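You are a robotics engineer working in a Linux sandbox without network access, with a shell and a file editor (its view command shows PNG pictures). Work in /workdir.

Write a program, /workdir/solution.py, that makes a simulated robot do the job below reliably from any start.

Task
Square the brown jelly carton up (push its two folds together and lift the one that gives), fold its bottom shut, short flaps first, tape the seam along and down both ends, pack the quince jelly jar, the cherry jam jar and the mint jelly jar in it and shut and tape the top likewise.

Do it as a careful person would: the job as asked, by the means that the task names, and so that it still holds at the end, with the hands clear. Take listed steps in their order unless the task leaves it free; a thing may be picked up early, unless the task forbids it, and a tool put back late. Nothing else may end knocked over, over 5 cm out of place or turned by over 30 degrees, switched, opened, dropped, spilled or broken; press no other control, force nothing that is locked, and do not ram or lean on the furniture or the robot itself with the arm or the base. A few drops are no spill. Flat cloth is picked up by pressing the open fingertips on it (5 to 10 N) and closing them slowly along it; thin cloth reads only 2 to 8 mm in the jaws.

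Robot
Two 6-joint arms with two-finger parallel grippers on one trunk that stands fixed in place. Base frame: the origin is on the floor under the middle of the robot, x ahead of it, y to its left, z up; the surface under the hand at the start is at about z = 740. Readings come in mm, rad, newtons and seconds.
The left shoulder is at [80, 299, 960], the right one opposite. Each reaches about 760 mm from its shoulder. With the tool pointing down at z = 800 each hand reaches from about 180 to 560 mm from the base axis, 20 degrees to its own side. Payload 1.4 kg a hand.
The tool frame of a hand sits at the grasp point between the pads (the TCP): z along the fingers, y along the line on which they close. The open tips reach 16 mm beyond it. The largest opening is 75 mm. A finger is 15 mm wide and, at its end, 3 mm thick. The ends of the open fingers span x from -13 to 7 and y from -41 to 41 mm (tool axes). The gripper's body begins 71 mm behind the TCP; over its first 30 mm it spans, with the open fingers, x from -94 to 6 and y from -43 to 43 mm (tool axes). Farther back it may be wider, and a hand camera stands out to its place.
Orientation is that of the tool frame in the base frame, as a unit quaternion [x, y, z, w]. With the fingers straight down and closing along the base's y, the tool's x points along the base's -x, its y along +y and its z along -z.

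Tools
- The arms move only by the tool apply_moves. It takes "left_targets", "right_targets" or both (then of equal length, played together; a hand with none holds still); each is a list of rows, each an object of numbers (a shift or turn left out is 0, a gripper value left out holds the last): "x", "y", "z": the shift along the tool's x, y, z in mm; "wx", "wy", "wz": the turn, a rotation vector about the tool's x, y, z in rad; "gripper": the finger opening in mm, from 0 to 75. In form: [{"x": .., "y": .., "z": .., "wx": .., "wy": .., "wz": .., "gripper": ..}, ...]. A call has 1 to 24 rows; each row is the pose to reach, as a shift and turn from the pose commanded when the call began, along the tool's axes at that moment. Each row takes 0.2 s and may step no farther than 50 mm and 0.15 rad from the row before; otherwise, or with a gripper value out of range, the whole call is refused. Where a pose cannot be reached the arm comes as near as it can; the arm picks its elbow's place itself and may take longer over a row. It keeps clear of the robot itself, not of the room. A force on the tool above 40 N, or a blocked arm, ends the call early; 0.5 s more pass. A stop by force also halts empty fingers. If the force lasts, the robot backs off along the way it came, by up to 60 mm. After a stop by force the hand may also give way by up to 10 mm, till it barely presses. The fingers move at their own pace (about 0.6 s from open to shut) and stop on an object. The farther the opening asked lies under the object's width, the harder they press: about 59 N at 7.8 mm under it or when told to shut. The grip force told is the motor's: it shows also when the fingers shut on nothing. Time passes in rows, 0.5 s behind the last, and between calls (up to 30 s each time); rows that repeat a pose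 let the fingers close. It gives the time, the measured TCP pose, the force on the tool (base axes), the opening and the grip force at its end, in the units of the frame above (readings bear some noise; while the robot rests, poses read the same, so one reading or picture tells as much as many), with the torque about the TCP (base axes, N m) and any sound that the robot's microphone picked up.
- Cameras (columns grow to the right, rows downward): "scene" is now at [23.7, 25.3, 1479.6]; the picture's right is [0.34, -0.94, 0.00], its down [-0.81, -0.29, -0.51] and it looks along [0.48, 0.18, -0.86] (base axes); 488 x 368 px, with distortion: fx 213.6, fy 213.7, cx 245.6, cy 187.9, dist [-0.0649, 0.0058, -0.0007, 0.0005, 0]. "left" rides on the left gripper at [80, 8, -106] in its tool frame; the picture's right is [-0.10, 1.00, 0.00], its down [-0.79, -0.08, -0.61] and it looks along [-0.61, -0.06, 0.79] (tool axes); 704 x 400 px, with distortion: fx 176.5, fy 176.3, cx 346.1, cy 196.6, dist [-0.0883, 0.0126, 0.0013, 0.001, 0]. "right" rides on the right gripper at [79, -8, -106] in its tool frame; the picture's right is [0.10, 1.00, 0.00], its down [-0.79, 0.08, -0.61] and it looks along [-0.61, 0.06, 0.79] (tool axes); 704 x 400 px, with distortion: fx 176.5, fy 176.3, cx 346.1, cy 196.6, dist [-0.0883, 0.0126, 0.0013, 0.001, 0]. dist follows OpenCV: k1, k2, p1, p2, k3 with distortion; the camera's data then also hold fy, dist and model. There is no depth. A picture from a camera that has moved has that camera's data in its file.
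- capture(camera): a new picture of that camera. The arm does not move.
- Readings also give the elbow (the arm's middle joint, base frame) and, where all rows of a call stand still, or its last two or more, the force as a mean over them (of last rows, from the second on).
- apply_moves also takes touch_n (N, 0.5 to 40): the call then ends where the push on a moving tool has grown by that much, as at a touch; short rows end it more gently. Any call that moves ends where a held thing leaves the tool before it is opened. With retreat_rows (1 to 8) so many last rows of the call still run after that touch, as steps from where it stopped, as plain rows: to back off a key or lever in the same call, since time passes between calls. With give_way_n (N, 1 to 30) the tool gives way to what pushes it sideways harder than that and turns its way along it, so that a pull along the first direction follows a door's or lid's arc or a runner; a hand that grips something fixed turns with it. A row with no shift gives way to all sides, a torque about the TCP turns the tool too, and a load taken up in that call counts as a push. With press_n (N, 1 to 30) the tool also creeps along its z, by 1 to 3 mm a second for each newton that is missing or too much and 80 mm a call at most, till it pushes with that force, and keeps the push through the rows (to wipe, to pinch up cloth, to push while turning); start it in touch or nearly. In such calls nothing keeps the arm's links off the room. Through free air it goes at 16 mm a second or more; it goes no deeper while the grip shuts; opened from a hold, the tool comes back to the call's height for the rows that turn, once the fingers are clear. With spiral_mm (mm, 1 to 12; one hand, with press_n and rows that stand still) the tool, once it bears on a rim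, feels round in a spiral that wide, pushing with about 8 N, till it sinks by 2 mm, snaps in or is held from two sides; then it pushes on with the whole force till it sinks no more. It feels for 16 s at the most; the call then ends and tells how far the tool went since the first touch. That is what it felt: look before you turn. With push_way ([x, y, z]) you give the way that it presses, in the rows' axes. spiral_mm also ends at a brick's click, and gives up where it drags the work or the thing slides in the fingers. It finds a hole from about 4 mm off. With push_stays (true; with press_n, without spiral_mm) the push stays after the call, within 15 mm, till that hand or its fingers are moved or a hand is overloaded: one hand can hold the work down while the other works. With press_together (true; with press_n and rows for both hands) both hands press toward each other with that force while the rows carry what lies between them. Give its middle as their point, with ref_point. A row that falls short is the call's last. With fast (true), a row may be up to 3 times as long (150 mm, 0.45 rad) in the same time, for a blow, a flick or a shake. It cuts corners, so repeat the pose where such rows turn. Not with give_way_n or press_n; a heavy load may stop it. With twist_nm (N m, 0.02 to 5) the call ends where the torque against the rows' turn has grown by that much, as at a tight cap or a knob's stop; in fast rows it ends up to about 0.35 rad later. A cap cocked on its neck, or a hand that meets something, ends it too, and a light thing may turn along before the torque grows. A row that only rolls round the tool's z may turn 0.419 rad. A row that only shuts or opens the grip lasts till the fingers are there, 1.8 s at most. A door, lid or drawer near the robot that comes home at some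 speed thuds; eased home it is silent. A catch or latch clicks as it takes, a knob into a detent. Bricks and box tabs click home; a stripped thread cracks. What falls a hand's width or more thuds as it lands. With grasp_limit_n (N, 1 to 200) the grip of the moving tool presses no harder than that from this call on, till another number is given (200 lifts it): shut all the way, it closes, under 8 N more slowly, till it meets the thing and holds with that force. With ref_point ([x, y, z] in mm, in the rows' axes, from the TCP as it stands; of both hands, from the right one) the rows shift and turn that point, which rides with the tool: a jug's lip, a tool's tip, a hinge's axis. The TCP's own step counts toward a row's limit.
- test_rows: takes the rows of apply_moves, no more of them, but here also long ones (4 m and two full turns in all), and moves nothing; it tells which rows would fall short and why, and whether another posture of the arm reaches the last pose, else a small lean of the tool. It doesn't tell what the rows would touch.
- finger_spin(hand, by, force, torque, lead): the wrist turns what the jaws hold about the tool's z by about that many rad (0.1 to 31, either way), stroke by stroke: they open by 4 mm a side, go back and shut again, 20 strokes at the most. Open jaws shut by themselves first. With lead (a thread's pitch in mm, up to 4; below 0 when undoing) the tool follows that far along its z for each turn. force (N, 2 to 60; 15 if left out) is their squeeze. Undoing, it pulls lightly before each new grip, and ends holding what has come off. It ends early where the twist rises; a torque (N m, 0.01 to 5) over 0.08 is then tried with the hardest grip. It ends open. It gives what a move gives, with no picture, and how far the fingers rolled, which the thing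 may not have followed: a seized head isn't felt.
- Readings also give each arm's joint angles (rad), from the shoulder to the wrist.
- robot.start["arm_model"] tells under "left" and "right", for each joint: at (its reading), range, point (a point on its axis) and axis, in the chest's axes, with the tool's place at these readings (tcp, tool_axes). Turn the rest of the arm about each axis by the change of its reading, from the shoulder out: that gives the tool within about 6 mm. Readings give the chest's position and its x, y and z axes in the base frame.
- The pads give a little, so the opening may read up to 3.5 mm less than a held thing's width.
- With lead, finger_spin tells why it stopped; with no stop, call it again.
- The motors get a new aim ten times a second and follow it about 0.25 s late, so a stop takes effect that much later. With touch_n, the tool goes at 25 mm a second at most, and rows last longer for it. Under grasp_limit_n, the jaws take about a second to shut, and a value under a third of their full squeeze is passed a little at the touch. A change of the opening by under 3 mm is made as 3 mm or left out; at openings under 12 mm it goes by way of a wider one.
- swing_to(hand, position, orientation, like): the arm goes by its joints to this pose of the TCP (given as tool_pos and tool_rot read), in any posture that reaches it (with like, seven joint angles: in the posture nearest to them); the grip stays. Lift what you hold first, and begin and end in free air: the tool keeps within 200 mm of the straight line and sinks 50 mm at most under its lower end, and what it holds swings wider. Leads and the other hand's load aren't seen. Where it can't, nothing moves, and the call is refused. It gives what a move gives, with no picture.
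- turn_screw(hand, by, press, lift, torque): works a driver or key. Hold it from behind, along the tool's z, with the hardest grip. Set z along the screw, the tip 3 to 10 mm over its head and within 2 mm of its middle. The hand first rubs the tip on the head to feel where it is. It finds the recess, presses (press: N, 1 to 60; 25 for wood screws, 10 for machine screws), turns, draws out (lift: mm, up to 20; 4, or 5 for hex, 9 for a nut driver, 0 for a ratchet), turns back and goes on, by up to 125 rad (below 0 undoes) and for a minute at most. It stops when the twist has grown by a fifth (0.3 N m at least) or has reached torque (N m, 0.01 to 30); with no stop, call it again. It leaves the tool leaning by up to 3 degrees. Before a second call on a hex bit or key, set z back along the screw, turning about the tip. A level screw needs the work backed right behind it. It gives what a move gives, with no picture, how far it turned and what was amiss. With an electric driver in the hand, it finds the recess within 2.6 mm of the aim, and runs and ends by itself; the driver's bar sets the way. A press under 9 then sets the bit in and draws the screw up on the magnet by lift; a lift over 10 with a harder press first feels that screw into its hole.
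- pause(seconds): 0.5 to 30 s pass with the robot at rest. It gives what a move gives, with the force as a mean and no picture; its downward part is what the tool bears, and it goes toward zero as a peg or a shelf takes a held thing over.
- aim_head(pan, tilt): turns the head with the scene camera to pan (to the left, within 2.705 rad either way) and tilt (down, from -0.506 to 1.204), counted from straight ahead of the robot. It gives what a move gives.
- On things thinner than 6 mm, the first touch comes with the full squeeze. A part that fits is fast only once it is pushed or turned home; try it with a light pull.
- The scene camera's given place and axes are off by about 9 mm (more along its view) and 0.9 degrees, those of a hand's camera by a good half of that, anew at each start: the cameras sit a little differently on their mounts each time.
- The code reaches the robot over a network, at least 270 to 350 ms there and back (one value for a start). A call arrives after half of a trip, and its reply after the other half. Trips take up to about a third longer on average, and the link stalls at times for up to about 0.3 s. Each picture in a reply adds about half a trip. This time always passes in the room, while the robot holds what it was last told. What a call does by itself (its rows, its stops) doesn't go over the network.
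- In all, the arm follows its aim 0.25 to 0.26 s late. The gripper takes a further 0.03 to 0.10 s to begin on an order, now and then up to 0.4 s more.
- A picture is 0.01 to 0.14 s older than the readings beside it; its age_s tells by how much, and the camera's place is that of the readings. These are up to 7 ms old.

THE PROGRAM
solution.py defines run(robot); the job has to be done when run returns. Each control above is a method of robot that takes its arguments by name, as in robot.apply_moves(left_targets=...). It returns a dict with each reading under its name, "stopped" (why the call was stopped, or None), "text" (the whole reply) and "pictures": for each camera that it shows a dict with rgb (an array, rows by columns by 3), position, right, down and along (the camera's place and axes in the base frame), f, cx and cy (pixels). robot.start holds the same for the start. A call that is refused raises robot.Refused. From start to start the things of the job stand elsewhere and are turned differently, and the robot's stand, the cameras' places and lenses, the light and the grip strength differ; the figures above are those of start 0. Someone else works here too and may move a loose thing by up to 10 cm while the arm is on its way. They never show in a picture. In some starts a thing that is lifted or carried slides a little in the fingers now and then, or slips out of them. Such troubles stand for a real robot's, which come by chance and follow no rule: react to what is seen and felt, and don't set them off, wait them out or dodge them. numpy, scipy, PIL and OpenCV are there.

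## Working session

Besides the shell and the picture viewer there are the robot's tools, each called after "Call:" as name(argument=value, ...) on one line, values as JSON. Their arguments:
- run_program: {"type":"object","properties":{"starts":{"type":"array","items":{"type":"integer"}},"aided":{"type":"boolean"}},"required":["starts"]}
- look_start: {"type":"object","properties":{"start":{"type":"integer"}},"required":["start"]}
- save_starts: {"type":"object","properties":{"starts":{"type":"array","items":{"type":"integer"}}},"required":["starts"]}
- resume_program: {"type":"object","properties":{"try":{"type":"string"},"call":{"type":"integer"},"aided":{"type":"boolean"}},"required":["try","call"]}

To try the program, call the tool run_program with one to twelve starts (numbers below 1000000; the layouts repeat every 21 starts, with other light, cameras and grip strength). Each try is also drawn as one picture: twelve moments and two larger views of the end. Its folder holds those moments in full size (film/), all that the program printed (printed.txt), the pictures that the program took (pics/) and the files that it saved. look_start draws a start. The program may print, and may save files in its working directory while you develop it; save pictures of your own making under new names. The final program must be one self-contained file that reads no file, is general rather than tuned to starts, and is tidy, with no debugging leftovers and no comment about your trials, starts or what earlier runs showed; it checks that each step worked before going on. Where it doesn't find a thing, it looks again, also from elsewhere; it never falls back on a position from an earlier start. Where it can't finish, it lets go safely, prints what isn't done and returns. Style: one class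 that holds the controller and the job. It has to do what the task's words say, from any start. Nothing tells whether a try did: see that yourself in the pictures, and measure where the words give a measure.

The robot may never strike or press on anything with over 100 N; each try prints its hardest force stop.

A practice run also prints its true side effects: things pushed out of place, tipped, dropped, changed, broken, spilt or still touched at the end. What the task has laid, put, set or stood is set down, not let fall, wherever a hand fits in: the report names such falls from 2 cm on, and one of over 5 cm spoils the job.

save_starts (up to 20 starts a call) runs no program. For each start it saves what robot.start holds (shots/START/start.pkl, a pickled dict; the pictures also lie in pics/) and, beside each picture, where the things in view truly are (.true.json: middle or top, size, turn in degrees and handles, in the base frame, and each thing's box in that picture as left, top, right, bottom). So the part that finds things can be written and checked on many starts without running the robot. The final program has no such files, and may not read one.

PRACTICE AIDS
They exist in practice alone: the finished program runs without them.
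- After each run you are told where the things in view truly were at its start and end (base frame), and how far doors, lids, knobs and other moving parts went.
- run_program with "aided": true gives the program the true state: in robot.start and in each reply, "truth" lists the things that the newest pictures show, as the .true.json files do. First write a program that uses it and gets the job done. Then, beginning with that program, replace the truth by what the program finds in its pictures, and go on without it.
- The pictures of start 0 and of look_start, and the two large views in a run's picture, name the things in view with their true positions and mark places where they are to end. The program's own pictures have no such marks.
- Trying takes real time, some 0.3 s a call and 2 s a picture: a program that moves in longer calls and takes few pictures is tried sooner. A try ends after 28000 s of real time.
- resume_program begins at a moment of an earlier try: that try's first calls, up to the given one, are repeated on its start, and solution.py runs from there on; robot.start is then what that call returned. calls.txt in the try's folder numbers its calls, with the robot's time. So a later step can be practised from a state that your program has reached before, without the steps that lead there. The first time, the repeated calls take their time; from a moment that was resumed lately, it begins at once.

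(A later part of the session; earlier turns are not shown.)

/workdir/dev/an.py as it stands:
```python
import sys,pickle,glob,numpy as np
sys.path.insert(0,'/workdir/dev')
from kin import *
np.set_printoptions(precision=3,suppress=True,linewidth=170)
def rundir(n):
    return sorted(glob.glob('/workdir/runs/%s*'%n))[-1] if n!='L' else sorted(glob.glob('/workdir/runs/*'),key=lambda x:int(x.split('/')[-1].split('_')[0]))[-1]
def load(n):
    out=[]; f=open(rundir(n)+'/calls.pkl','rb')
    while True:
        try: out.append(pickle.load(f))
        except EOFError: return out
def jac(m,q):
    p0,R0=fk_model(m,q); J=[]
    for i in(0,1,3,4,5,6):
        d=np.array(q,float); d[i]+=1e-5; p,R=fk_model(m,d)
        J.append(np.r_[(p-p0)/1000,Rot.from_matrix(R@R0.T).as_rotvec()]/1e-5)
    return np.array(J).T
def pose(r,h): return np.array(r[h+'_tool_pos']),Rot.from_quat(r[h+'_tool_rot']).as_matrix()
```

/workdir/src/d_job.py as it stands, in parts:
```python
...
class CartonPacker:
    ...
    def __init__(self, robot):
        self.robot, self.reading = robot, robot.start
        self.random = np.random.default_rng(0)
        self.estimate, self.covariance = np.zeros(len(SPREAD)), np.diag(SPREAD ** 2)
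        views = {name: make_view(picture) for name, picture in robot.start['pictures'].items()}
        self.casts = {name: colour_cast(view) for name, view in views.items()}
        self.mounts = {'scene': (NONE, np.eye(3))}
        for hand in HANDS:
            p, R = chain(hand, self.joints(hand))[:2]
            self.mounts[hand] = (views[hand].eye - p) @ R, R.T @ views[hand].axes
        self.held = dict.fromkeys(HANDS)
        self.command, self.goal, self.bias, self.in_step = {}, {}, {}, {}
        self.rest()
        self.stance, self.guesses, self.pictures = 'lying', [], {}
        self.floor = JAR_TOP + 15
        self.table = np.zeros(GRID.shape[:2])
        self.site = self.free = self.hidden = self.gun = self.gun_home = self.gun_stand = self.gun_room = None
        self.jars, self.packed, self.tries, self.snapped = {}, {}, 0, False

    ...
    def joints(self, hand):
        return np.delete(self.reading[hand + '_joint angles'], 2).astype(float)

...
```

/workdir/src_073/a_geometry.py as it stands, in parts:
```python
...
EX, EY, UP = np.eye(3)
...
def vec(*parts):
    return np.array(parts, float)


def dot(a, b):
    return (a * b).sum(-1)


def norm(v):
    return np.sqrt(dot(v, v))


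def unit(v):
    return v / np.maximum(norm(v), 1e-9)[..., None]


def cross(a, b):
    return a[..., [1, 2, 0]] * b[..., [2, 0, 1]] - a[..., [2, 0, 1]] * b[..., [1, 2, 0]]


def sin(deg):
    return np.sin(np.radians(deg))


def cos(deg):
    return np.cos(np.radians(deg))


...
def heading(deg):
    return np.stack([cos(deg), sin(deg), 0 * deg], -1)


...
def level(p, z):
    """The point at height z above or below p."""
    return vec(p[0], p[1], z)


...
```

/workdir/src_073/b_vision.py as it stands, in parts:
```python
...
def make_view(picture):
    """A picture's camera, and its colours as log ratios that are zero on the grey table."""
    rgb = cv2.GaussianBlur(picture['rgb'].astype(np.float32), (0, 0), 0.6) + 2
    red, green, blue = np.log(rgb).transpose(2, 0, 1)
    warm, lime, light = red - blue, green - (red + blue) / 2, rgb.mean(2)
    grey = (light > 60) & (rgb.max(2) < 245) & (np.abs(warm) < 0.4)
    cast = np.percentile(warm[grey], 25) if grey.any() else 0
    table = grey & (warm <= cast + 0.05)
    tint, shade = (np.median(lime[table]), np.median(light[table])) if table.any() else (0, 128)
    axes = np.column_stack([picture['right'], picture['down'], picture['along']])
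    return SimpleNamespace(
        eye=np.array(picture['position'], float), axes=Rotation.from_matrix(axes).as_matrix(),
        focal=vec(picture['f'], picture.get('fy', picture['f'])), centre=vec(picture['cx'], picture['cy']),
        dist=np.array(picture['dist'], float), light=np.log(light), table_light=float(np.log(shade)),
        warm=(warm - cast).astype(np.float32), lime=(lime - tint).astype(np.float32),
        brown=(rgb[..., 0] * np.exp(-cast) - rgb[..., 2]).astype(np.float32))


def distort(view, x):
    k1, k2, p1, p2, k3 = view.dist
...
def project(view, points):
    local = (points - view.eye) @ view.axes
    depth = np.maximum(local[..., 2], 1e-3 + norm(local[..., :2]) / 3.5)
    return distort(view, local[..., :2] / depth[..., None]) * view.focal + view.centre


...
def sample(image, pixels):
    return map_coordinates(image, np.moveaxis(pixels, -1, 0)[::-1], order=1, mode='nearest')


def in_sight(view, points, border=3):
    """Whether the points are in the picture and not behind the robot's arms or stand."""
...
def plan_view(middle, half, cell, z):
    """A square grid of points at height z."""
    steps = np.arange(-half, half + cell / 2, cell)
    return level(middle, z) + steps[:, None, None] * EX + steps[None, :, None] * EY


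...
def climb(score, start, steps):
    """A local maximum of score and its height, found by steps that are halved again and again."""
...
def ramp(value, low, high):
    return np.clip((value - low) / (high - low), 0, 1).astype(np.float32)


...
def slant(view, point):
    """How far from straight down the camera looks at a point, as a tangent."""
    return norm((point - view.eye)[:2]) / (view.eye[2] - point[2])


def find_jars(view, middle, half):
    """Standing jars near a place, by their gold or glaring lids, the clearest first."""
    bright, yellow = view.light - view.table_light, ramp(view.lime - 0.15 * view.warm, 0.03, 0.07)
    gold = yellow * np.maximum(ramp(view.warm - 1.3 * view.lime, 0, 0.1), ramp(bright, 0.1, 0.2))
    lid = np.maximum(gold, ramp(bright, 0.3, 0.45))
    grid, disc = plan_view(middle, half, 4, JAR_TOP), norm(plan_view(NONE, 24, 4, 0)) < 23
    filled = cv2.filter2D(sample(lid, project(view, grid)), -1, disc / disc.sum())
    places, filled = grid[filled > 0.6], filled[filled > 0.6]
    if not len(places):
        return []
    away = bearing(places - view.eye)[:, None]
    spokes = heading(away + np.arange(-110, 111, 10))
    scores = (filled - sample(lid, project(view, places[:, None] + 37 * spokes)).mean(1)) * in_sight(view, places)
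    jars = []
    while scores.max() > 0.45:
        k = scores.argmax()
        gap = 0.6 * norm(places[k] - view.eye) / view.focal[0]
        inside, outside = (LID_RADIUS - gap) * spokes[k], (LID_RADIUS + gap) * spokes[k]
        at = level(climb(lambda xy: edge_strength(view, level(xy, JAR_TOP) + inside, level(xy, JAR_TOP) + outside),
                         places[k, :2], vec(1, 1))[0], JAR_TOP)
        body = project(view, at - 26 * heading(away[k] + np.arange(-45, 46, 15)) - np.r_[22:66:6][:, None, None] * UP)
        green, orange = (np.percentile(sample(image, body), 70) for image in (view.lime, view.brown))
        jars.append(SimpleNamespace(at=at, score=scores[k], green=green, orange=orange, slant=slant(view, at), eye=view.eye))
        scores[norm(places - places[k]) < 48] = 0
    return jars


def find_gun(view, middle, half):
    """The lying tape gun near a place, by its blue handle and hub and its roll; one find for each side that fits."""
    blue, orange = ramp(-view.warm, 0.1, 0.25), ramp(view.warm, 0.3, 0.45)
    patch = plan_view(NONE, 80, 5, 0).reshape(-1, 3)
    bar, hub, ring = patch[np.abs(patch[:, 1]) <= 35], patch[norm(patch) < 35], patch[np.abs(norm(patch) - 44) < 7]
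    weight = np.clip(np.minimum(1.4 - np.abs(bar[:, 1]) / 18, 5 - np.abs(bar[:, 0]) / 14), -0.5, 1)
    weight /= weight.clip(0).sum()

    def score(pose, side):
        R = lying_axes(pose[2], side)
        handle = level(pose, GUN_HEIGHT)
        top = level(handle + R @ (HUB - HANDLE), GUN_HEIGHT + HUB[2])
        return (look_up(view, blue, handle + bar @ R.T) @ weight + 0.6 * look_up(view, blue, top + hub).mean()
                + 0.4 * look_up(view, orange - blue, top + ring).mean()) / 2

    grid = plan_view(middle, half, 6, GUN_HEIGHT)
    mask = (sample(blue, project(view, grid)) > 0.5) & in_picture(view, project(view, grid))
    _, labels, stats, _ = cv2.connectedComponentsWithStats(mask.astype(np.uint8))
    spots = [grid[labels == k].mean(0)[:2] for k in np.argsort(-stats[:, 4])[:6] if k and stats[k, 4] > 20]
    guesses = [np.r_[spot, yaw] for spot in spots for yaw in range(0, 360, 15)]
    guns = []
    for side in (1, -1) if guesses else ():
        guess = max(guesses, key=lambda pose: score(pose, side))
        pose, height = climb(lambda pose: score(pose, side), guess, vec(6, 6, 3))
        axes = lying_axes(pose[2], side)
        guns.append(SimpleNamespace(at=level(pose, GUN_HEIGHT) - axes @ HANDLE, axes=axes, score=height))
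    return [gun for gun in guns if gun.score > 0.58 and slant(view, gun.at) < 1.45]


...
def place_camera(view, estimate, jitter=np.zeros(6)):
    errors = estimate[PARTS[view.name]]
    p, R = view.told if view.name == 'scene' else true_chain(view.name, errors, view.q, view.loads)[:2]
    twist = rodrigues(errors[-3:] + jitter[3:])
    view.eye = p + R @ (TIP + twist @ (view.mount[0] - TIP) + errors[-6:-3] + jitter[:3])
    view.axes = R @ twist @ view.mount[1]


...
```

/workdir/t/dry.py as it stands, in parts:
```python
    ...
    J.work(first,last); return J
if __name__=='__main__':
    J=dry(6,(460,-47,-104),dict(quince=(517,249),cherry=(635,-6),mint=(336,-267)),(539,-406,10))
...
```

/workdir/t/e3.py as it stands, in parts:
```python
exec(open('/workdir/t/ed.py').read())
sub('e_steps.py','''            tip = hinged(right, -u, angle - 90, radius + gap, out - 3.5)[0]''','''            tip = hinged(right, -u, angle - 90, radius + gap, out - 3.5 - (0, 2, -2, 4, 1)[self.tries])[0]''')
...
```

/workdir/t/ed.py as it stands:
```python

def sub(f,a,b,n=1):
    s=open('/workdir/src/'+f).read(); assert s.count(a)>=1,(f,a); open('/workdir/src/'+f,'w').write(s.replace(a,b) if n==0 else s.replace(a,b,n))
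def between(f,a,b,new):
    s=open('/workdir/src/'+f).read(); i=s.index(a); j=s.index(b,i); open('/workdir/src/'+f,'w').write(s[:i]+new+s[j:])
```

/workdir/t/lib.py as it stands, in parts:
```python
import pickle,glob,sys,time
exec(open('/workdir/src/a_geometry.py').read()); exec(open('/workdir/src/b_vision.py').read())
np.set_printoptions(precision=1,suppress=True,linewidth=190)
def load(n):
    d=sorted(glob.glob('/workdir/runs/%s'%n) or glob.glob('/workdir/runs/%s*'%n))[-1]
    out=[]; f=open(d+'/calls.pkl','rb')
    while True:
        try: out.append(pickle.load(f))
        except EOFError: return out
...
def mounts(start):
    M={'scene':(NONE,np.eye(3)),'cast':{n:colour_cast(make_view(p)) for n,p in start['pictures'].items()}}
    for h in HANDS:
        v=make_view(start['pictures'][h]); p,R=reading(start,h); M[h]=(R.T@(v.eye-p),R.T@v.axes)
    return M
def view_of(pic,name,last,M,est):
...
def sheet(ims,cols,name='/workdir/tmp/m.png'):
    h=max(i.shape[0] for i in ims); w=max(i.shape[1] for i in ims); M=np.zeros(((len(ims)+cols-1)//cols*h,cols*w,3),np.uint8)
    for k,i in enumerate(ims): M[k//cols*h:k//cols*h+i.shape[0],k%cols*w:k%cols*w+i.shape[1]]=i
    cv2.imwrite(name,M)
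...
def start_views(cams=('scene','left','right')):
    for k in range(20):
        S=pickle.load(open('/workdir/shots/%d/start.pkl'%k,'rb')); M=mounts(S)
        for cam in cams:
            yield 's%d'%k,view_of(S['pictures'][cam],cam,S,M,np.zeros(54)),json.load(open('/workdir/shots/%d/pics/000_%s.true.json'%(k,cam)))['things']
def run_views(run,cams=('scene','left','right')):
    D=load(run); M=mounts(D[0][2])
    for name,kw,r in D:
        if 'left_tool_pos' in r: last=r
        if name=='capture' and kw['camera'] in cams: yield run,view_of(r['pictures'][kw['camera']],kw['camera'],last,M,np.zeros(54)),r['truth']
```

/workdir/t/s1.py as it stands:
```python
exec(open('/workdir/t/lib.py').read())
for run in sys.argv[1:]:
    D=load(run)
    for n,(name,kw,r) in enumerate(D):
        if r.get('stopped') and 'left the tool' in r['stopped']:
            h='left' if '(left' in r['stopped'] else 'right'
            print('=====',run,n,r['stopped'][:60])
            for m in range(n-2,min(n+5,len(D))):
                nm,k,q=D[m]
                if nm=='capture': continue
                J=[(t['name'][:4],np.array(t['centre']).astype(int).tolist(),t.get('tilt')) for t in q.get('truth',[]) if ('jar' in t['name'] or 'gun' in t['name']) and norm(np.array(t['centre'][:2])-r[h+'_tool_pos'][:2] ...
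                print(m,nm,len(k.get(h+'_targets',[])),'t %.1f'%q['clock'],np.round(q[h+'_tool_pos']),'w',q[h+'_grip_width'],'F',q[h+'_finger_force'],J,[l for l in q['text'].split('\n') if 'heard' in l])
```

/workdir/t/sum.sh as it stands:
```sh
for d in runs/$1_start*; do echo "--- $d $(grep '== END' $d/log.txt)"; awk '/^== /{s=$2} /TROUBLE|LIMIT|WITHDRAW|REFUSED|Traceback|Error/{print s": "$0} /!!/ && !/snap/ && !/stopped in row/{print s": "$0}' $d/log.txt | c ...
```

Call:
run_program(starts=[11,2,45], aided=true)

```text
start 11: the program ran to its end; ended at 341 s after 202 calls; force stops 0; side effects: none; picture: runs/077_start11/film.png
truly, at the start (base frame, mm): quince jelly jar middle [514.0, -2.0, 776.0], turned -115.0 degrees; brown jelly carton inside top [548.0, -180.0, 818.0], turned -152.0 degrees; cherry jam jar middle [689.0, -18.0, 776.0], turned 92.0 degrees; mint jelly jar middle [401.0, -95.0, 776.0], turned -78.0 degrees; brown jelly carton right bottom flap middle [366.0, -230.0, 744.0], turned to -0.0 degrees (shut 90.0, open 0.0); brown jelly carton back bottom flap middle [395.0, -210.0, 751.0], turned to 0.0 degrees (shut 90.0, open 0.0); brown jelly carton back wall middle [436.0, -289.0, 751.0], turned to 178.0 degrees (shut 90.0, open 0.0); brown jelly carton back top flap middle [478.0, -368.0, 751.0], turned to 0.0 degrees (shut 90.0, open 0.0); brown jelly carton front bottom flap middle [528.0, -141.0, 742.0], turned to 0.0 degrees (shut 90.0, open 0.0); brown jelly carton left bottom flap middle [561.0, -128.0, 748.0], turned to 0.0 degrees (shut 90.0, open 0.0); brown jelly carton left wall middle [600.0, -203.0, 748.0], turned to 2.0 degrees (shut 90.0, open 0.0); blue tape gun middle [306.0, -527.0, 769.0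], turned -35.0 degrees; brown jelly carton left top flap middle [640.0, -278.0, 748.0], turned to 0.0 degrees (shut 90.0, open 0.0)
truly, at the end (base frame, mm): quince jelly jar middle [514.0, -2.0, 776.0], turned -115.0 degrees; brown jelly carton inside top [548.0, -180.0, 818.0], turned -152.0 degrees; cherry jam jar middle [689.0, -18.0, 776.0], turned 92.0 degrees; mint jelly jar middle [368.0, -59.0, 767.0], turned 31.0 degrees; blue tape gun middle [306.0, -527.0, 769.0], turned -35.0 degrees; brown jelly carton back top flap middle [478.0, -368.0, 751.0], turned to 0.0 degrees (shut 90.0, open 0.0); brown jelly carton back wall middle [436.0, -289.0, 751.0], turned to 178.0 degrees (shut 90.0, open 0.0); brown jelly carton right bottom flap middle [366.0, -230.0, 744.0], turned to -0.0 degrees (shut 90.0, open 0.0); brown jelly carton back bottom flap middle [395.0, -210.0, 751.0], turned to 0.0 degrees (shut 90.0, open 0.0)
truly, parts that move: brown jelly carton right bottom flap turns from 90 (shut) to 0 (open) degrees: -0 at the start, -0 to -0 on the way, -0 at the end; brown jelly carton back bottom flap turns from 90 (shut) to 0 (open) degrees: 0 at the start, 0 to 0 on the way, 0 at the end; brown jelly carton back wall turns from 90 (shut) to 0 (open) degrees: 178 at the start, 178 to 178 on the way, 178 at the end; brown jelly carton back top flap turns from 90 (shut) to 0 (open) degrees: 0 at the start, 0 to 0 on the way, 0 at the end; brown jelly carton front bottom flap turns from 90 (shut) to 0 (open) degrees: 0 at the start, 0 to 0 on the way, 0 at the end; brown jelly carton left bottom flap turns from 90 (shut) to 0 (open) degrees: 0 at the start, 0 to 0 on the way, 0 at the end; brown jelly carton left wall turns from 90 (shut) to 0 (open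) degrees: 2 at the start, 2 to 2 on the way, 2 at the end; brown jelly carton left top flap turns from 90 (shut) to 0 (open) degrees: 0 at the start, 0 to 0 on the way, 0 at the end
Not done: make room (the jar is not where it was); lay the tape gun ready; calibrate there; square the carton up (the jar is not where it was); turn it bottom up (the jar is not where it was)

start 2: the program ran to its end; ended at 158 s after 89 calls; force stops 0; side effects: none; picture: runs/077_start2/film.png
truly, at the start (base frame, mm): quince jelly jar middle [328.0, 112.0, 776.0], turned 173.0 degrees; brown jelly carton inside top [431.0, 179.0, 818.0], turned -62.0 degrees; cherry jam jar middle [430.0, 440.0, 776.0], turned 23.0 degrees; mint jelly jar middle [641.0, -50.0, 776.0], turned -101.0 degrees; brown jelly carton left bottom flap middle [379.0, 192.0, 748.0], turned to 0.0 degrees (shut 90.0, open 0.0); brown jelly carton back bottom flap middle [462.0, 26.0, 751.0], turned to 0.0 degrees (shut 90.0, open 0.0); brown jelly carton front bottom flap middle [392.0, 159.0, 742.0], turned to 0.0 degrees (shut 90.0, open 0.0); brown jelly carton left wall middle [455.0, 231.0, 748.0], turned to 2.0 degrees (shut 90.0, open 0.0); brown jelly carton left top flap middle [530.0, 270.0, 748.0], turned to 0.0 degrees (shut 90.0, open 0.0); brown jelly carton back wall middle [540.0, 67.0, 751.0], turned to 178.0 degrees (shut 90.0, open 0.0); brown jelly carton back top flap middle [619.0, 108.0, 751.0], turned to 0.0 degrees (shut 90.0, open 0.0)
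truly, at the end (base frame, mm): quince jelly jar middle [328.0, 112.0, 776.0], turned 173.0 degrees; brown jelly carton inside top [431.0, 179.0, 818.0], turned -62.0 degrees; cherry jam jar middle [430.0, 440.0, 776.0], turned 23.0 degrees; mint jelly jar middle [641.0, -50.0, 776.0], turned -101.0 degrees; brown jelly carton left bottom flap middle [379.0, 192.0, 748.0], turned to 0.0 degrees (shut 90.0, open 0.0); brown jelly carton left wall middle [455.0, 231.0, 748.0], turned to 2.0 degrees (shut 90.0, open 0.0); brown jelly carton left top flap middle [530.0, 270.0, 748.0], turned to 0.0 degrees (shut 90.0, open 0.0); brown jelly carton front bottom flap middle [392.0, 159.0, 742.0], turned to 0.0 degrees (shut 90.0, open 0.0)
truly, parts that move: brown jelly carton left bottom flap turns from 90 (shut) to 0 (open) degrees: 0 at the start, 0 to 0 on the way, 0 at the end; brown jelly carton back bottom flap turns from 90 (shut) to 0 (open) degrees: 0 at the start, 0 to 0 on the way, 0 at the end; brown jelly carton front bottom flap turns from 90 (shut) to 0 (open) degrees: 0 at the start, 0 to 0 on the way, 0 at the end; brown jelly carton left wall turns from 90 (shut) to 0 (open) degrees: 2 at the start, 2 to 2 on the way, 2 at the end; brown jelly carton left top flap turns from 90 (shut) to 0 (open) degrees: 0 at the start, 0 to 0 on the way, 0 at the end; brown jelly carton back wall turns from 90 (shut) to 0 (open) degrees: 178 at the start, 178 to 178 on the way, 178 at the end; brown jelly carton back top flap turns from 90 (shut) to 0 (open) degrees: 0 at the start, 0 to 0 on the way, 0 at the end; brown jelly carton front top flap turns from 90 (shut) to 0 (open) degrees: 0 at the start, 0 to 0 on the way, 0 at the end
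Not done: find a place for the tape gun (there is no place for the tape gun); make room; lay the tape gun ready; calibrate there; square the carton up ('NoneType' object is not subscriptable); turn it bottom up ('NoneType' object is not subscriptable)

start 45: the program ran to its end; ended at 527 s after 275 calls; force stops 0; side effects: none; picture: runs/077_start45/film.png
truly, at the start (base frame, mm): quince jelly jar middle [329.0, -117.0, 776.0], turned -61.0 degrees; brown jelly carton inside top [461.0, -137.0, 818.0], turned -83.0 degrees; cherry jam jar middle [556.0, 61.0, 776.0], turned -54.0 degrees; mint jelly jar middle [435.0, -468.0, 776.0], turned -85.0 degrees; brown jelly carton back bottom flap middle [436.0, -292.0, 751.0], turned to 0.0 degrees (shut 90.0, open 0.0); brown jelly carton front bottom flap middle [417.0, -143.0, 742.0], turned to 0.0 degrees (shut 90.0, open 0.0); brown jelly carton left bottom flap middle [416.0, -108.0, 748.0], turned to 0.0 degrees (shut 90.0, open 0.0); brown jelly carton back wall middle [524.0, -280.0, 751.0], turned to 178.0 degrees (shut 90.0, open 0.0); brown jelly carton left wall middle [501.0, -97.0, 748.0], turned to 2.0 degrees (shut 90.0, open 0.0); brown jelly carton back top flap middle [612.0, -269.0, 751.0], turned to 0.0 degrees (shut 90.0, open 0.0); brown jelly carton left top flap middle [585.0, -86.0, 748.0], turned to 0.0 degrees (shut 90.0, open 0.0)
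truly, at the end (base frame, mm): brown jelly carton middle [311.0, 7.0, 866.0], turned -87.0 degrees; quince jelly jar middle [343.0, -516.0, 776.0], turned -171.0 degrees; brown jelly carton inside top [387.0, 10.0, 911.0], turned -87.0 degrees; cherry jam jar middle [243.0, -588.0, 776.0], turned -168.0 degrees; mint jelly jar middle [435.0, -468.0, 776.0], turned -85.0 degrees; brown jelly carton left bottom flap middle [382.0, 118.0, 951.0], turned to 0.0 degrees (shut 90.0, open 0.0); brown jelly carton right bottom flap middle [393.0, -105.0, 951.0], turned to 0.0 degrees (shut 90.0, open 0.0); brown jelly carton left wall middle [382.0, 118.0, 866.0], turned to 87.2 degrees (shut 90.0, open 0.0); brown jelly carton right wall middle [393.0, -105.0, 866.0], turned to 87.2 degrees (shut 90.0, open 0.0); blue tape gun middle [519.0, -596.0, 769.0], turned 30.0 degrees; brown jelly carton right top flap middle [393.0, -105.0, 782.0], turned to 0.0 degrees (shut 90.0, open 0.0); brown jelly carton left top flap middle [382.0, 118.0, 782.0], turned to 0.0 degrees (shut 90.0, open 0.0); brown jelly carton front bottom flap middle [311.0, 7.0, 955.0], turned to 0.1 degrees (shut 90.0, open 0.0)
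truly, parts that move: brown jelly carton back bottom flap turns from 90 (shut) to 0 (open) degrees: 0 at the start, 0 to 0 on the way, 0 at the end; brown jelly carton front bottom flap turns from 90 (shut) to 0 (open) degrees: 0 at the start, 0 to 0.1 on the way, 0.1 at the end; brown jelly carton left bottom flap turns from 90 (shut) to 0 (open) degrees: 0 at the start, 0 to 0 on the way, 0 at the end; brown jelly carton back wall turns from 90 (shut) to 0 (open) degrees: 178 at the start, 45 to 178 on the way, 92.8 at the end; brown jelly carton left wall turns from 90 (shut) to 0 (open) degrees: 2 at the start, 2 to 135 on the way, 87.2 at the end; brown jelly carton back top flap turns from 90 (shut) to 0 (open) degrees: 0 at the start, 0 to 0 on the way, 0 at the end; brown jelly carton left top flap turns from 90 (shut) to 0 (open) degrees: 0 at the start, 0 to 0 on the way, 0 at the end; brown jelly carton front top flap turns from 90 (shut) to 0 (open) degrees: 0 at the start, 0 to 0.1 on the way, 0.1 at the end
```

```bash
cd /workdir; for s in 11 2; do echo "=== $s"; cut -c1-200 runs/077_start$s/log.txt | grep -v measure | head -40; done; bash t/sum.sh 077 150 5 | tail -6; python3 t/s1.py 077_start11; python3 - <<'E'
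import cv2,numpy as np
cv2.imwrite('/workdir/tmp/m.png',np.hstack([cv2.resize(cv2.imread('/workdir/runs/077_start%d/map.png'%k),None,fx=3,fy=3,interpolation=cv2.INTER_NEAREST) for k in (11,2)]))
E
```

```text
=== 11
== 0 find the carton call 0 t=0 cpu=1
== 1 calibrate call 6 t=7 cpu=1
== 2 find the jars and the tape gun call 57 t=114 cpu=6
  #66 jars quin[508.8   0.4] cher[678.6  -7.6] mint[397.6 -92.9] | quin[514  -2 776] cher[689 -18 776] mint[401 -95 776] blue[ 306 -527  769]y-35
  #67 gun [ 309. -519.  769.] -35 1 | blue[ 306 -527  769]y-35
  site [0. 0. 0.]
== 3 find a place for the tape gun call 67 t=129 cpu=7
== 4 make room call 67 t=129 cpu=8
  #67 jars quin[508.6   0.6] cher[682.5 -13.2] mint[397.9 -92.8] | quin[514  -2 776] cher[689 -18 776] mint[401 -95 776] blue[ 306 -527  769]y-35
  #70 pick right [393.6 -89.5 785. ] z [0.0, 0.0, -1.0] | quin[514  -2 776] cher[689 -18 776] mint[401 -95 776]
TROUBLE #74 the grip missed ['slide:1436', 'take_stock:1284', 'clear_jars:1363', 'shift_jar:1331', 'take_jar:1315', 'pick:2022', 'pick:1023']
  #110 jars quin[508.6   0.5] cher[682.6 -13.2] mint[ 355.1 -118.5] | quin[514  -2 776] cher[689 -18 776] mint[368 -59 767]t90 blue[ 306 -527  769]y-35
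TROUBLE #115 the jar is not where it was ['slide:1436', 'take_stock:1284', 'clear_jars:1363', 'shift_jar:1331', 'take_jar:1314']
  #123 jars quin[508.6   0.5] cher[682.6 -13.2] mint[ 346.8 -122.6] | quin[514  -2 776] cher[689 -18 776] mint[368 -59 767]t90 blue[ 306 -527  769]y-35
TROUBLE #127 the jar is not where it was ['slide:1436', 'take_stock:1284', 'clear_jars:1363', 'shift_jar:1331', 'take_jar:1314']
== 5 lay the tape gun ready call 130 t=237 cpu=16
TROUBLE #139 the jar is not where it was ['square_up:1531', 'take_stock:1284', 'clear_jars:1363', 'shift_jar:1331', 'take_jar:1314']
TROUBLE #151 the jar is not where it was ['square_up:1531', 'take_stock:1284', 'clear_jars:1363', 'shift_jar:1331', 'take_jar:1314']
TROUBLE #163 the jar is not where it was ['square_up:1531', 'take_stock:1284', 'clear_jars:1363', 'shift_jar:1331', 'take_jar:1314']
== 6 calibrate there call 166 t=289 cpu=22
TROUBLE #175 the jar is not where it was ['stand_up:1578', 'take_stock:1284', 'clear_jars:1363', 'shift_jar:1331', 'take_jar:1314']
  #183 jars quin[508.8   0.5] cher[682.8 -13.2] mint[ 353.9 -124.8] | quin[514  -2 776] cher[689 -18 776] mint[368 -59 767]t90 blue[ 306 -527  769]y-35
TROUBLE #187 the jar is not where it was ['stand_up:1578', 'take_stock:1284', 'clear_jars:1363', 'shift_jar:1331', 'take_jar:1314']
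  #195 jars quin[508.6   0.5] cher[682.6 -13.4] mint[ 347.4 -121.2] | quin[514  -2 776] cher[689 -18 776] mint[368 -59 767]t90 blue[ 306 -527  769]y-35
TROUBLE #199 the jar is not where it was ['stand_up:1578', 'take_stock:1284', 'clear_jars:1363', 'shift_jar:1331', 'take_jar:1314']
== END call 202 t=341
=== 2
== 0 find the carton call 0 t=0 cpu=1
== 1 calibrate call 6 t=9 cpu=1
== 2 find the jars and the tape gun call 60 t=117 cpu=6
  #65 jars quin[321.8 108.5] cher[422.  431.9] mint[631.8 -56.1] | quin[328 112 776] cher[430 440 776] mint[641 -50 776]
  #65 gun [797. -53. 769.] 57 1 | mint[641 -50 776]
  site [0. 0. 0.]
== 3 find a place for the tape gun call 65 t=121 cpu=7
TROUBLE #65 there is no place for the tape gun ['choose_gun_stand:1771']
TROUBLE #67 there is no place for the tape gun ['choose_gun_stand:1771']
TROUBLE #69 there is no place for the tape gun ['choose_gun_stand:1771']
== 4 make room call 71 t=133 cpu=9
TROUBLE #72 'NoneType' object is not subscriptable ['square_up:1531', 'take_stock:1284', 'clear_jars:1359', 'depth:1355', 'ball_distance:769']
TROUBLE #75 'NoneType' object is not subscriptable ['square_up:1531', 'take_stock:1284', 'clear_jars:1359', 'depth:1355', 'ball_distance:769']
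TROUBLE #78 'NoneType' object is not subscriptable ['square_up:1531', 'take_stock:1284', 'clear_jars:1359', 'depth:1355', 'ball_distance:769']
== 5 lay the tape gun ready call 80 t=146 cpu=11
TROUBLE #81 'NoneType' object is not subscriptable ['stand_up:1578', 'take_stock:1284', 'clear_jars:1359', 'depth:1355', 'ball_distance:769']
TROUBLE #84 'NoneType' object is not subscriptable ['stand_up:1578', 'take_stock:1284', 'clear_jars:1359', 'depth:1355', 'ball_distance:769']
TROUBLE #87 'NoneType' object is not subscriptable ['stand_up:1578', 'take_stock:1284', 'clear_jars:1359', 'depth:1355', 'ball_distance:769']
== END call 89 t=157
3: TROUBLE #69 there is no place for the tape gun ['choose_gun_stand:1771']
4: TROUBLE #72 'NoneType' object is not subscriptable ['square_up:1531', 'take_stock:1284', 'clear_jars:1359', 'depth:1355', 'ball_distance:769']
4: TROUBLE #75 'NoneType' object is not subscriptable ['square_up:1531', 'take_stock:1284', 'clear_jars:1359', 'depth:1355', 'ball_distance:769']
   
--- runs/077_start45 == END call 275 t=527
   
```

View /workdir/tmp/m.png

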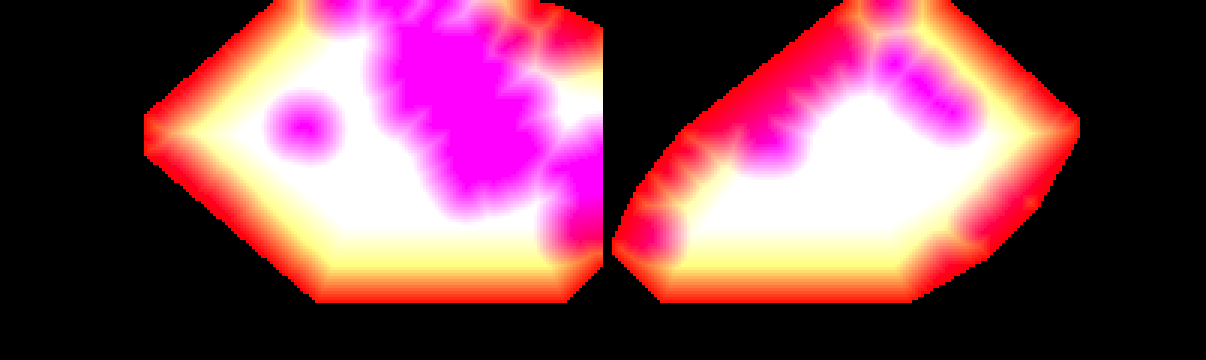

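```bash
cd /workdir && cat > t/s2.py <<'E'
exec(open('/workdir/t/lib.py').read())
D=load(sys.argv[1]); h=sys.argv[2]
for m in range(int(sys.argv[3]),int(sys.argv[4])):
    nm,k,q=D[m]
    if h+'_tool_pos' in q: last=q
    J=[(t['name'][:4],np.array(t['centre']).astype(int).tolist(),t.get('tilt')) for t in q.get('truth',[]) if ('jar' in t['name'] or 'gun' in t['name']) and norm(np.array(t['centre'][:2])-last[h+'_tool_pos'][:2])<170]
    print(m,nm,k.get('camera',len(k.get(h+'_targets',[]))),'t %.1f'%last['clock'],np.round(last[h+'_tool_pos']),'w',last[h+'_grip_width'],'F',last[h+'_finger_force'],J,[l for l in q['text'].split('\n') if 'heard' in l])
E
python3 t/s2.py 077_start11 right 66 78; for s in 29 35 40; do grep -B1 "grip missed" runs/073_start$s/log.txt | cut -c1-170; done
```

```text
66 apply_moves 14 t 128.9 [ 286. -435. 1001.] w 75.0 F 0.1 [('blue', [306, -527, 769], 0)] []
67 capture scene t 128.9 [ 286. -435. 1001.] w 75.0 F 0.1 [('blue', [306, -527, 769], 0)] []
68 apply_moves 11 t 135.1 [401. -99. 887.] w 75.0 F 0.1 [('quin', [514, -2, 776], 0), ('mint', [401, -95, 776], 0)] []
69 pause 0 t 136.4 [402. -98. 887.] w 75.0 F 0.1 [('quin', [514, -2, 776], 0), ('mint', [401, -95, 776], 0)] []
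70 capture right t 136.4 [402. -98. 887.] w 75.0 F 0.1 [('quin', [514, -2, 776], 0), ('mint', [401, -95, 776], 0)] []
71 apply_moves 4 t 138.7 [399. -95. 842.] w 75.0 F 0.1 [('quin', [514, -2, 776], 0), ('mint', [373, -48, 776], 0)] []
72 apply_moves 1 t 139.8 [397. -95. 837.] w 75.0 F 0.1 [('quin', [514, -2, 776], 0), ('mint', [373, -48, 776], 0)] []
73 apply_moves 5 t 141.7 [398. -95. 826.] w 74.8 F 0.0 [('quin', [514, -2, 776], 0), ('mint', [373, -48, 776], 0)] []
74 apply_moves 2 t 145.4 [ 396. -100.  784.] w 0.0 F 39.9 [('quin', [514, -2, 776], 0), ('mint', [373, -67, 767], 90)] []
75 pause 0 t 147.2 [396. -98. 784.] w 0.0 F 40.1 [('quin', [514, -2, 776], 0), ('mint', [373, -67, 767], 90)] []
76 apply_moves 1 t 148.3 [396. -98. 784.] w 0.0 F 39.7 [('quin', [514, -2, 776], 0), ('mint', [373, -67, 767], 90)] []
77 apply_moves 8 t 151.1 [398. -97. 907.] w 15.0 F 0.1 [('quin', [514, -2, 776], 0), ('mint', [368, -59, 767], 90)] []
  #439 pick right [ 417.2 -298.2  808. ] z [0.0, 0.0, -1.0] | quin[279  24 783] cher[303 -28 783] mint[ 418 -303  776] blue[ 577 -474  769]y43
TROUBLE #443 the grip missed ['pack:1376', 'take_jar:1302', 'pick:2009', 'pick:1014']
  #362 pick left [234.8 574.8 808. ] z [-0.17, -0.05, -0.98] | quin[245 575 776] cher[348 542 776] mint[ 271 -563  776] blue[ 600 -406  769]y44
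TROUBLE #366 the grip missed ['pack:1376', 'take_jar:1302', 'pick:2009', 'pick:1014']
  #343 pick left [344.9 543.5 808. ] z [-0.13, 0.11, -0.98] | quin[350 534 776] cher[671 142 776] mint[ 253 -528  776] blue[ 569 -472  769]y45
TROUBLE #347 the grip missed ['pack:1376', 'take_jar:1302', 'pick:2009', 'pick:1014']
```

```bash
cd /workdir && cat > t/y1.py <<'E'
exec(open('/workdir/t/lib.py').read())
import types
sys.modules['waymod']=types.ModuleType('waymod'); sys.modules['waymod'].Way=Way
def lying_views(run):
    D=load(run); M=mounts(D[0][2]); st,n=pickle.load(open('runs/'+run+'/state_04.pkl','rb')); M.update(st['mounts']); J=None
    for m,(name,kw,r) in enumerate(D):
        if 'left_tool_pos' in r: last=r
        for t in r.get('truth',[]):
            if 'jar' in t['name'] and t.get('tilt',0)>80: J=t
        if name=='capture' and J:
            pic=r['pictures'][kw['camera']]; v=view_of(pic,kw['camera'],last,M,st['estimate'])
            if kw['camera']!='scene':
                v.q=np.delete(last[kw['camera']+'_joint angles'],2); place_camera(v,st['estimate'])
            yield m,v,J
if __name__=='__main__':
  ims=[]
  for run in ('073_start39','073_start41','077_start11'):
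    k=0; seen=[]
    for m,v,J in lying_views(run):
        c=np.array(J['centre'])
        if in_sight(v,c,15) and slant(v,c)<1.6 and all(norm(v.eye-e)>60 for e in seen) and k<6:
            seen.append(v.eye); k+=1
            g=plan_view(c,90,0.6,c[2]); px=project(v,g)
            im=np.stack([sample(v.rgb[...,j].astype(np.float32),px) for j in (2,1,0)],-1).astype(np.uint8)[::-1,::-1].copy()
            cv2.putText(im,'%d %s s%.1f d%d'%(m,v.name,slant(v,c),norm(v.eye-c)),(3,14),0,.5,(0,255,255),1); ims.append(im)
    ims+=[ims[0]*0]*(6-k); print(J)
  sheet(ims,6)
E
python3 t/y1.py
```

```text
{'name': 'quince jelly jar', 'centre': [347.0, 114.0, 767.0], 'size': [54.0, 54.0, 72.0], 'yaw': 149.0, 'tilt': 90, 'foot_top_z': [738.0, 796.0]}
{'name': 'quince jelly jar', 'centre': [413.0, 364.0, 767.0], 'size': [54.0, 54.0, 72.0], 'yaw': -170.0, 'tilt': 90, 'foot_top_z': [736.0, 798.0]}
{'name': 'mint jelly jar', 'centre': [368.0, -59.0, 767.0], 'size': [54.0, 54.0, 72.0], 'yaw': 31.0, 'tilt': 90, 'foot_top_z': [736.0, 798.0]}
```

View /workdir/tmp/m.png

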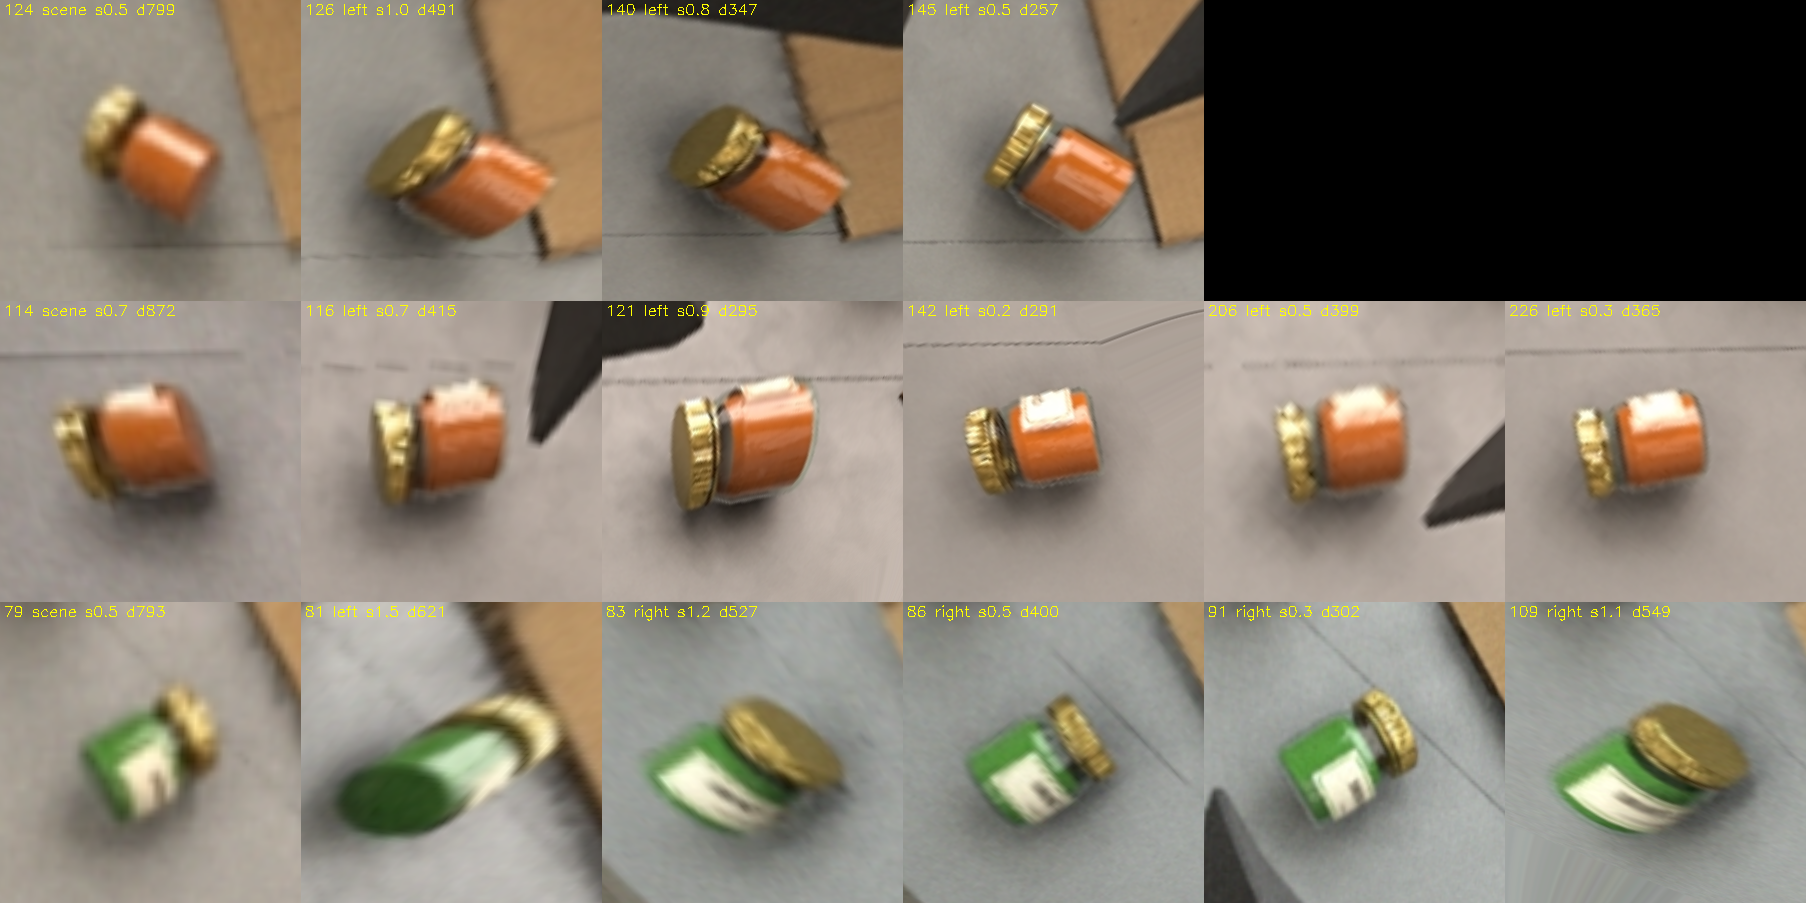

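```bash
cd /workdir && cat > tmp/e.py <<'E'
exec(open('/workdir/t/ed.py').read())
between('b_vision.py','def find_jars(view, middle, half):','    grid, disc = plan_view','''def jar_colours(view):
    """How much each pixel looks like a gold lid, like jelly, and like a glare or a label."""
    bright, yellow = view.light - view.table_light, ramp(view.lime - 0.15 * view.warm, 0.03, 0.07)
    gold = yellow * np.maximum(ramp(view.warm - 1.3 * view.lime, 0, 0.1), ramp(bright, 0.1, 0.2))
    jelly = np.maximum(ramp(view.warm - 3 * view.lime, 0.55, 0.8), ramp(view.lime - view.warm, 0, 0.15) * ramp(view.lime, 0.1, 0.2))
    return gold, jelly, ramp(bright, 0.3, 0.45)


def find_jars(view, middle, half):
    """Standing jars near a place, by their gold or glaring lids, the clearest first."""
    lid = np.maximum(*view.jar_colours[::2])
''')
sub('b_vision.py','''    return SimpleNamespace(
        eye=''','''    view = SimpleNamespace(
        eye=''')
sub('b_vision.py','''rgb[..., 2]).astype(np.float32))
''','''rgb[..., 2]).astype(np.float32))
    view.jar_colours = jar_colours(view)
    return view
''')
sub('b_vision.py','def find_gun(view','''def jar_fit(view, middles, axes):
    """How well jars with these middles and directions to their lids fit a view."""
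    middles, axes = middles[..., None, :], axes[..., None, :]
    to_eye = unit(view.eye - middles)
    side, facing = unit(cross(axes, to_eye)), np.sign(dot(axes, to_eye))[..., None]
    angles = np.radians(np.arange(15, 180, 30))[:, None]
    near_half = np.cos(angles) * side + np.sin(angles) * cross(side, axes)
    gold, jelly, glare = view.jar_colours

    def mean(image, rings):
        points = np.concatenate([middles + along * axes + radius * near_half for along, radius in rings], -2)
        return sample(image, project(view, points)).mean(-1)

    lid = mean(np.maximum(gold, 0.7 * glare), [(27, 25), (33, 25), (36, 24 - 24 * (facing > 0))])
    body = mean(np.maximum(jelly, 0.7 * glare), [(along, 25) for along in (-29, -19, -9, 1, 11)])
    coloured = np.max(view.jar_colours, 0)
    beside = middles + np.concatenate([along * axes + out * side for along in (-25, -5, 15, 30) for out in (-32, 32)], -2)
    around = mean(coloured, [(42, -26 * facing), (-41, 26 * facing)]) + sample(coloured, project(view, beside)).mean(-1)
    return (lid + body - around) / 2


def find_gun(view''')
E
python3 tmp/e.py; cat > t/y2.py <<'E'
exec(open('/workdir/t/y1.py').read().split("if __name__")[0])
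import itertools,collections
R=collections.defaultdict(list)
for run,v,T in start_views():
    for t in T:
        c=np.array(t['centre']) if 'jar' in t['name'] else None
        if c is not None and in_sight(v,c,15) and 0.3<slant(v,c)<1.6:
            xy,s=climb(lambda xy:jar_fit(v,level(xy,776),UP),c[:2],vec(4,4)); R[t['name'][:4],v.name=='scene'].append(s)
np.set_printoptions(precision=2)
for k in sorted(R): print(k,len(R[k]),np.percentile(R[k],[5,25,50,95]))
for run in ('073_start39','073_start41','077_start11'):
    seen=[]
    for m,v,J in lying_views(run):
        c=np.array(J['centre'])
        if in_sight(v,c,15) and slant(v,c)<2.3 and all(norm(v.eye-e)>60 for e in seen) and len(seen)<8:
            seen.append(v.eye); ys=np.arange(0,360,15.); y=ys[jar_fit(v,c+0*heading(ys),heading(ys)).argmax()]
            p,s=climb(lambda p:jar_fit(v,level(p,767),heading(p[2])),np.r_[c[:2],y],vec(4,4,6))
            print(run,m,v.name,'slant %.1f'%slant(v,c),'%.2f'%s,(p[:2]-c[:2]).round(),round(p[2]))
E
python3 t/y2.py
```

```text
('cher', False) 15 [0.07 0.3  0.48 0.66]
('cher', True) 15 [0.2  0.33 0.49 0.62]
('mint', False) 26 [0.   0.04 0.53 0.78]
('mint', True) 12 [-0.01  0.44  0.47  0.67]
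('quin', False) 27 [-0.04  0.41  0.55  0.75]
('quin', True) 14 [0.36 0.54 0.55 0.65]
073_start39 124 scene slant 0.5 0.60 [-3. -8.] 56
073_start39 126 left slant 1.0 0.50 [-2. -6.] 83
073_start39 128 right slant 1.7 0.53 [-10.  -5.] 45
073_start39 140 left slant 0.8 0.82 [-9. -2.] 63
073_start39 145 left slant 0.5 0.41 [-4. -1.] 98
073_start41 114 scene slant 0.7 0.58 [2. 0.] 80
073_start41 116 left slant 0.7 0.65 [8. 5.] 98
073_start41 121 left slant 0.9 0.62 [8. 8.] 105
073_start41 142 left slant 0.2 0.70 [4. 5.] 96
073_start41 190 right slant 2.1 0.33 [  2. -16.] 160
073_start41 206 left slant 0.5 0.72 [6. 6.] 99
073_start41 226 left slant 0.3 0.73 [2. 6.] 102
073_start41 254 left slant 0.8 0.70 [4. 4.] 94
077_start11 79 scene slant 0.5 0.58 [-7.  8.] 300
077_start11 81 left slant 1.5 0.15 [-2.  0.] 20
077_start11 83 right slant 1.2 0.55 [-1.  8.] 288
077_start11 86 right slant 0.5 0.42 [0. 4.] 261
077_start11 91 right slant 0.3 0.74 [-8.  8.] 307
077_start11 109 right slant 1.1 0.62 [-4.  3.] 292
077_start11 114 right slant 0.6 0.34 [0. 0.] 256
```

```bash
cd /workdir && cat > t/y3.py <<'E'
exec(open('/workdir/t/y1.py').read().split("if __name__")[0])
ims=[]
def show(v,c,txt):
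    g=plan_view(c,70,0.7,c[2]); px=project(v,g)
    a=np.stack([sample(v.rgb[...,j].astype(np.float32),px) for j in (2,1,0)],-1).astype(np.uint8)[::-1,::-1]
    b=np.stack([sample(v.jar_colours[j],px)*255 for j in (2,0,1)],-1).astype(np.uint8)[::-1,::-1]
    im=np.vstack([a,b]).copy(); cv2.putText(im,txt,(3,14),0,.45,(0,255,255),1); ims.append(im)
for run in ('073_start39','073_start41','077_start11'):
    seen=[]
    for m,v,J in lying_views(run):
        c=np.array(J['centre'])
        if in_sight(v,c,15) and slant(v,c)<1.1 and all(norm(v.eye-e)>60 for e in seen) and len(seen)<3:
            seen.append(v.eye); P=(plan_view(c,16,4,0)[:,:,None]+np.arange(0,360,15.)[:,None]*UP).reshape(-1,3)
            f=lambda p:jar_fit(v,p*[1,1,0]+767*UP,heading(p[...,2]))
            p,s=climb(f,P[f(P).argmax()],vec(2,2,4)); show(v,c,'%.2f %s %d'%(s,(p[:2]-c[:2]).round(),p[2]))
n=0
for run,v,T in start_views():
    for t in T:
        c=np.array(t['centre']) if 'cherry' in t['name'] else None
        if c is not None and in_sight(v,c,15) and 0.5<slant(v,c)<1.3 and n<9:
            xy,s=climb(lambda xy:jar_fit(v,level(xy,776),UP),c[:2],vec(4,4)); show(v,c,'%s %.2f'%(v.name,s)); n+=1
sheet(ims,9)
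E
python3 t/y3.py
```

```text
(no output)
```

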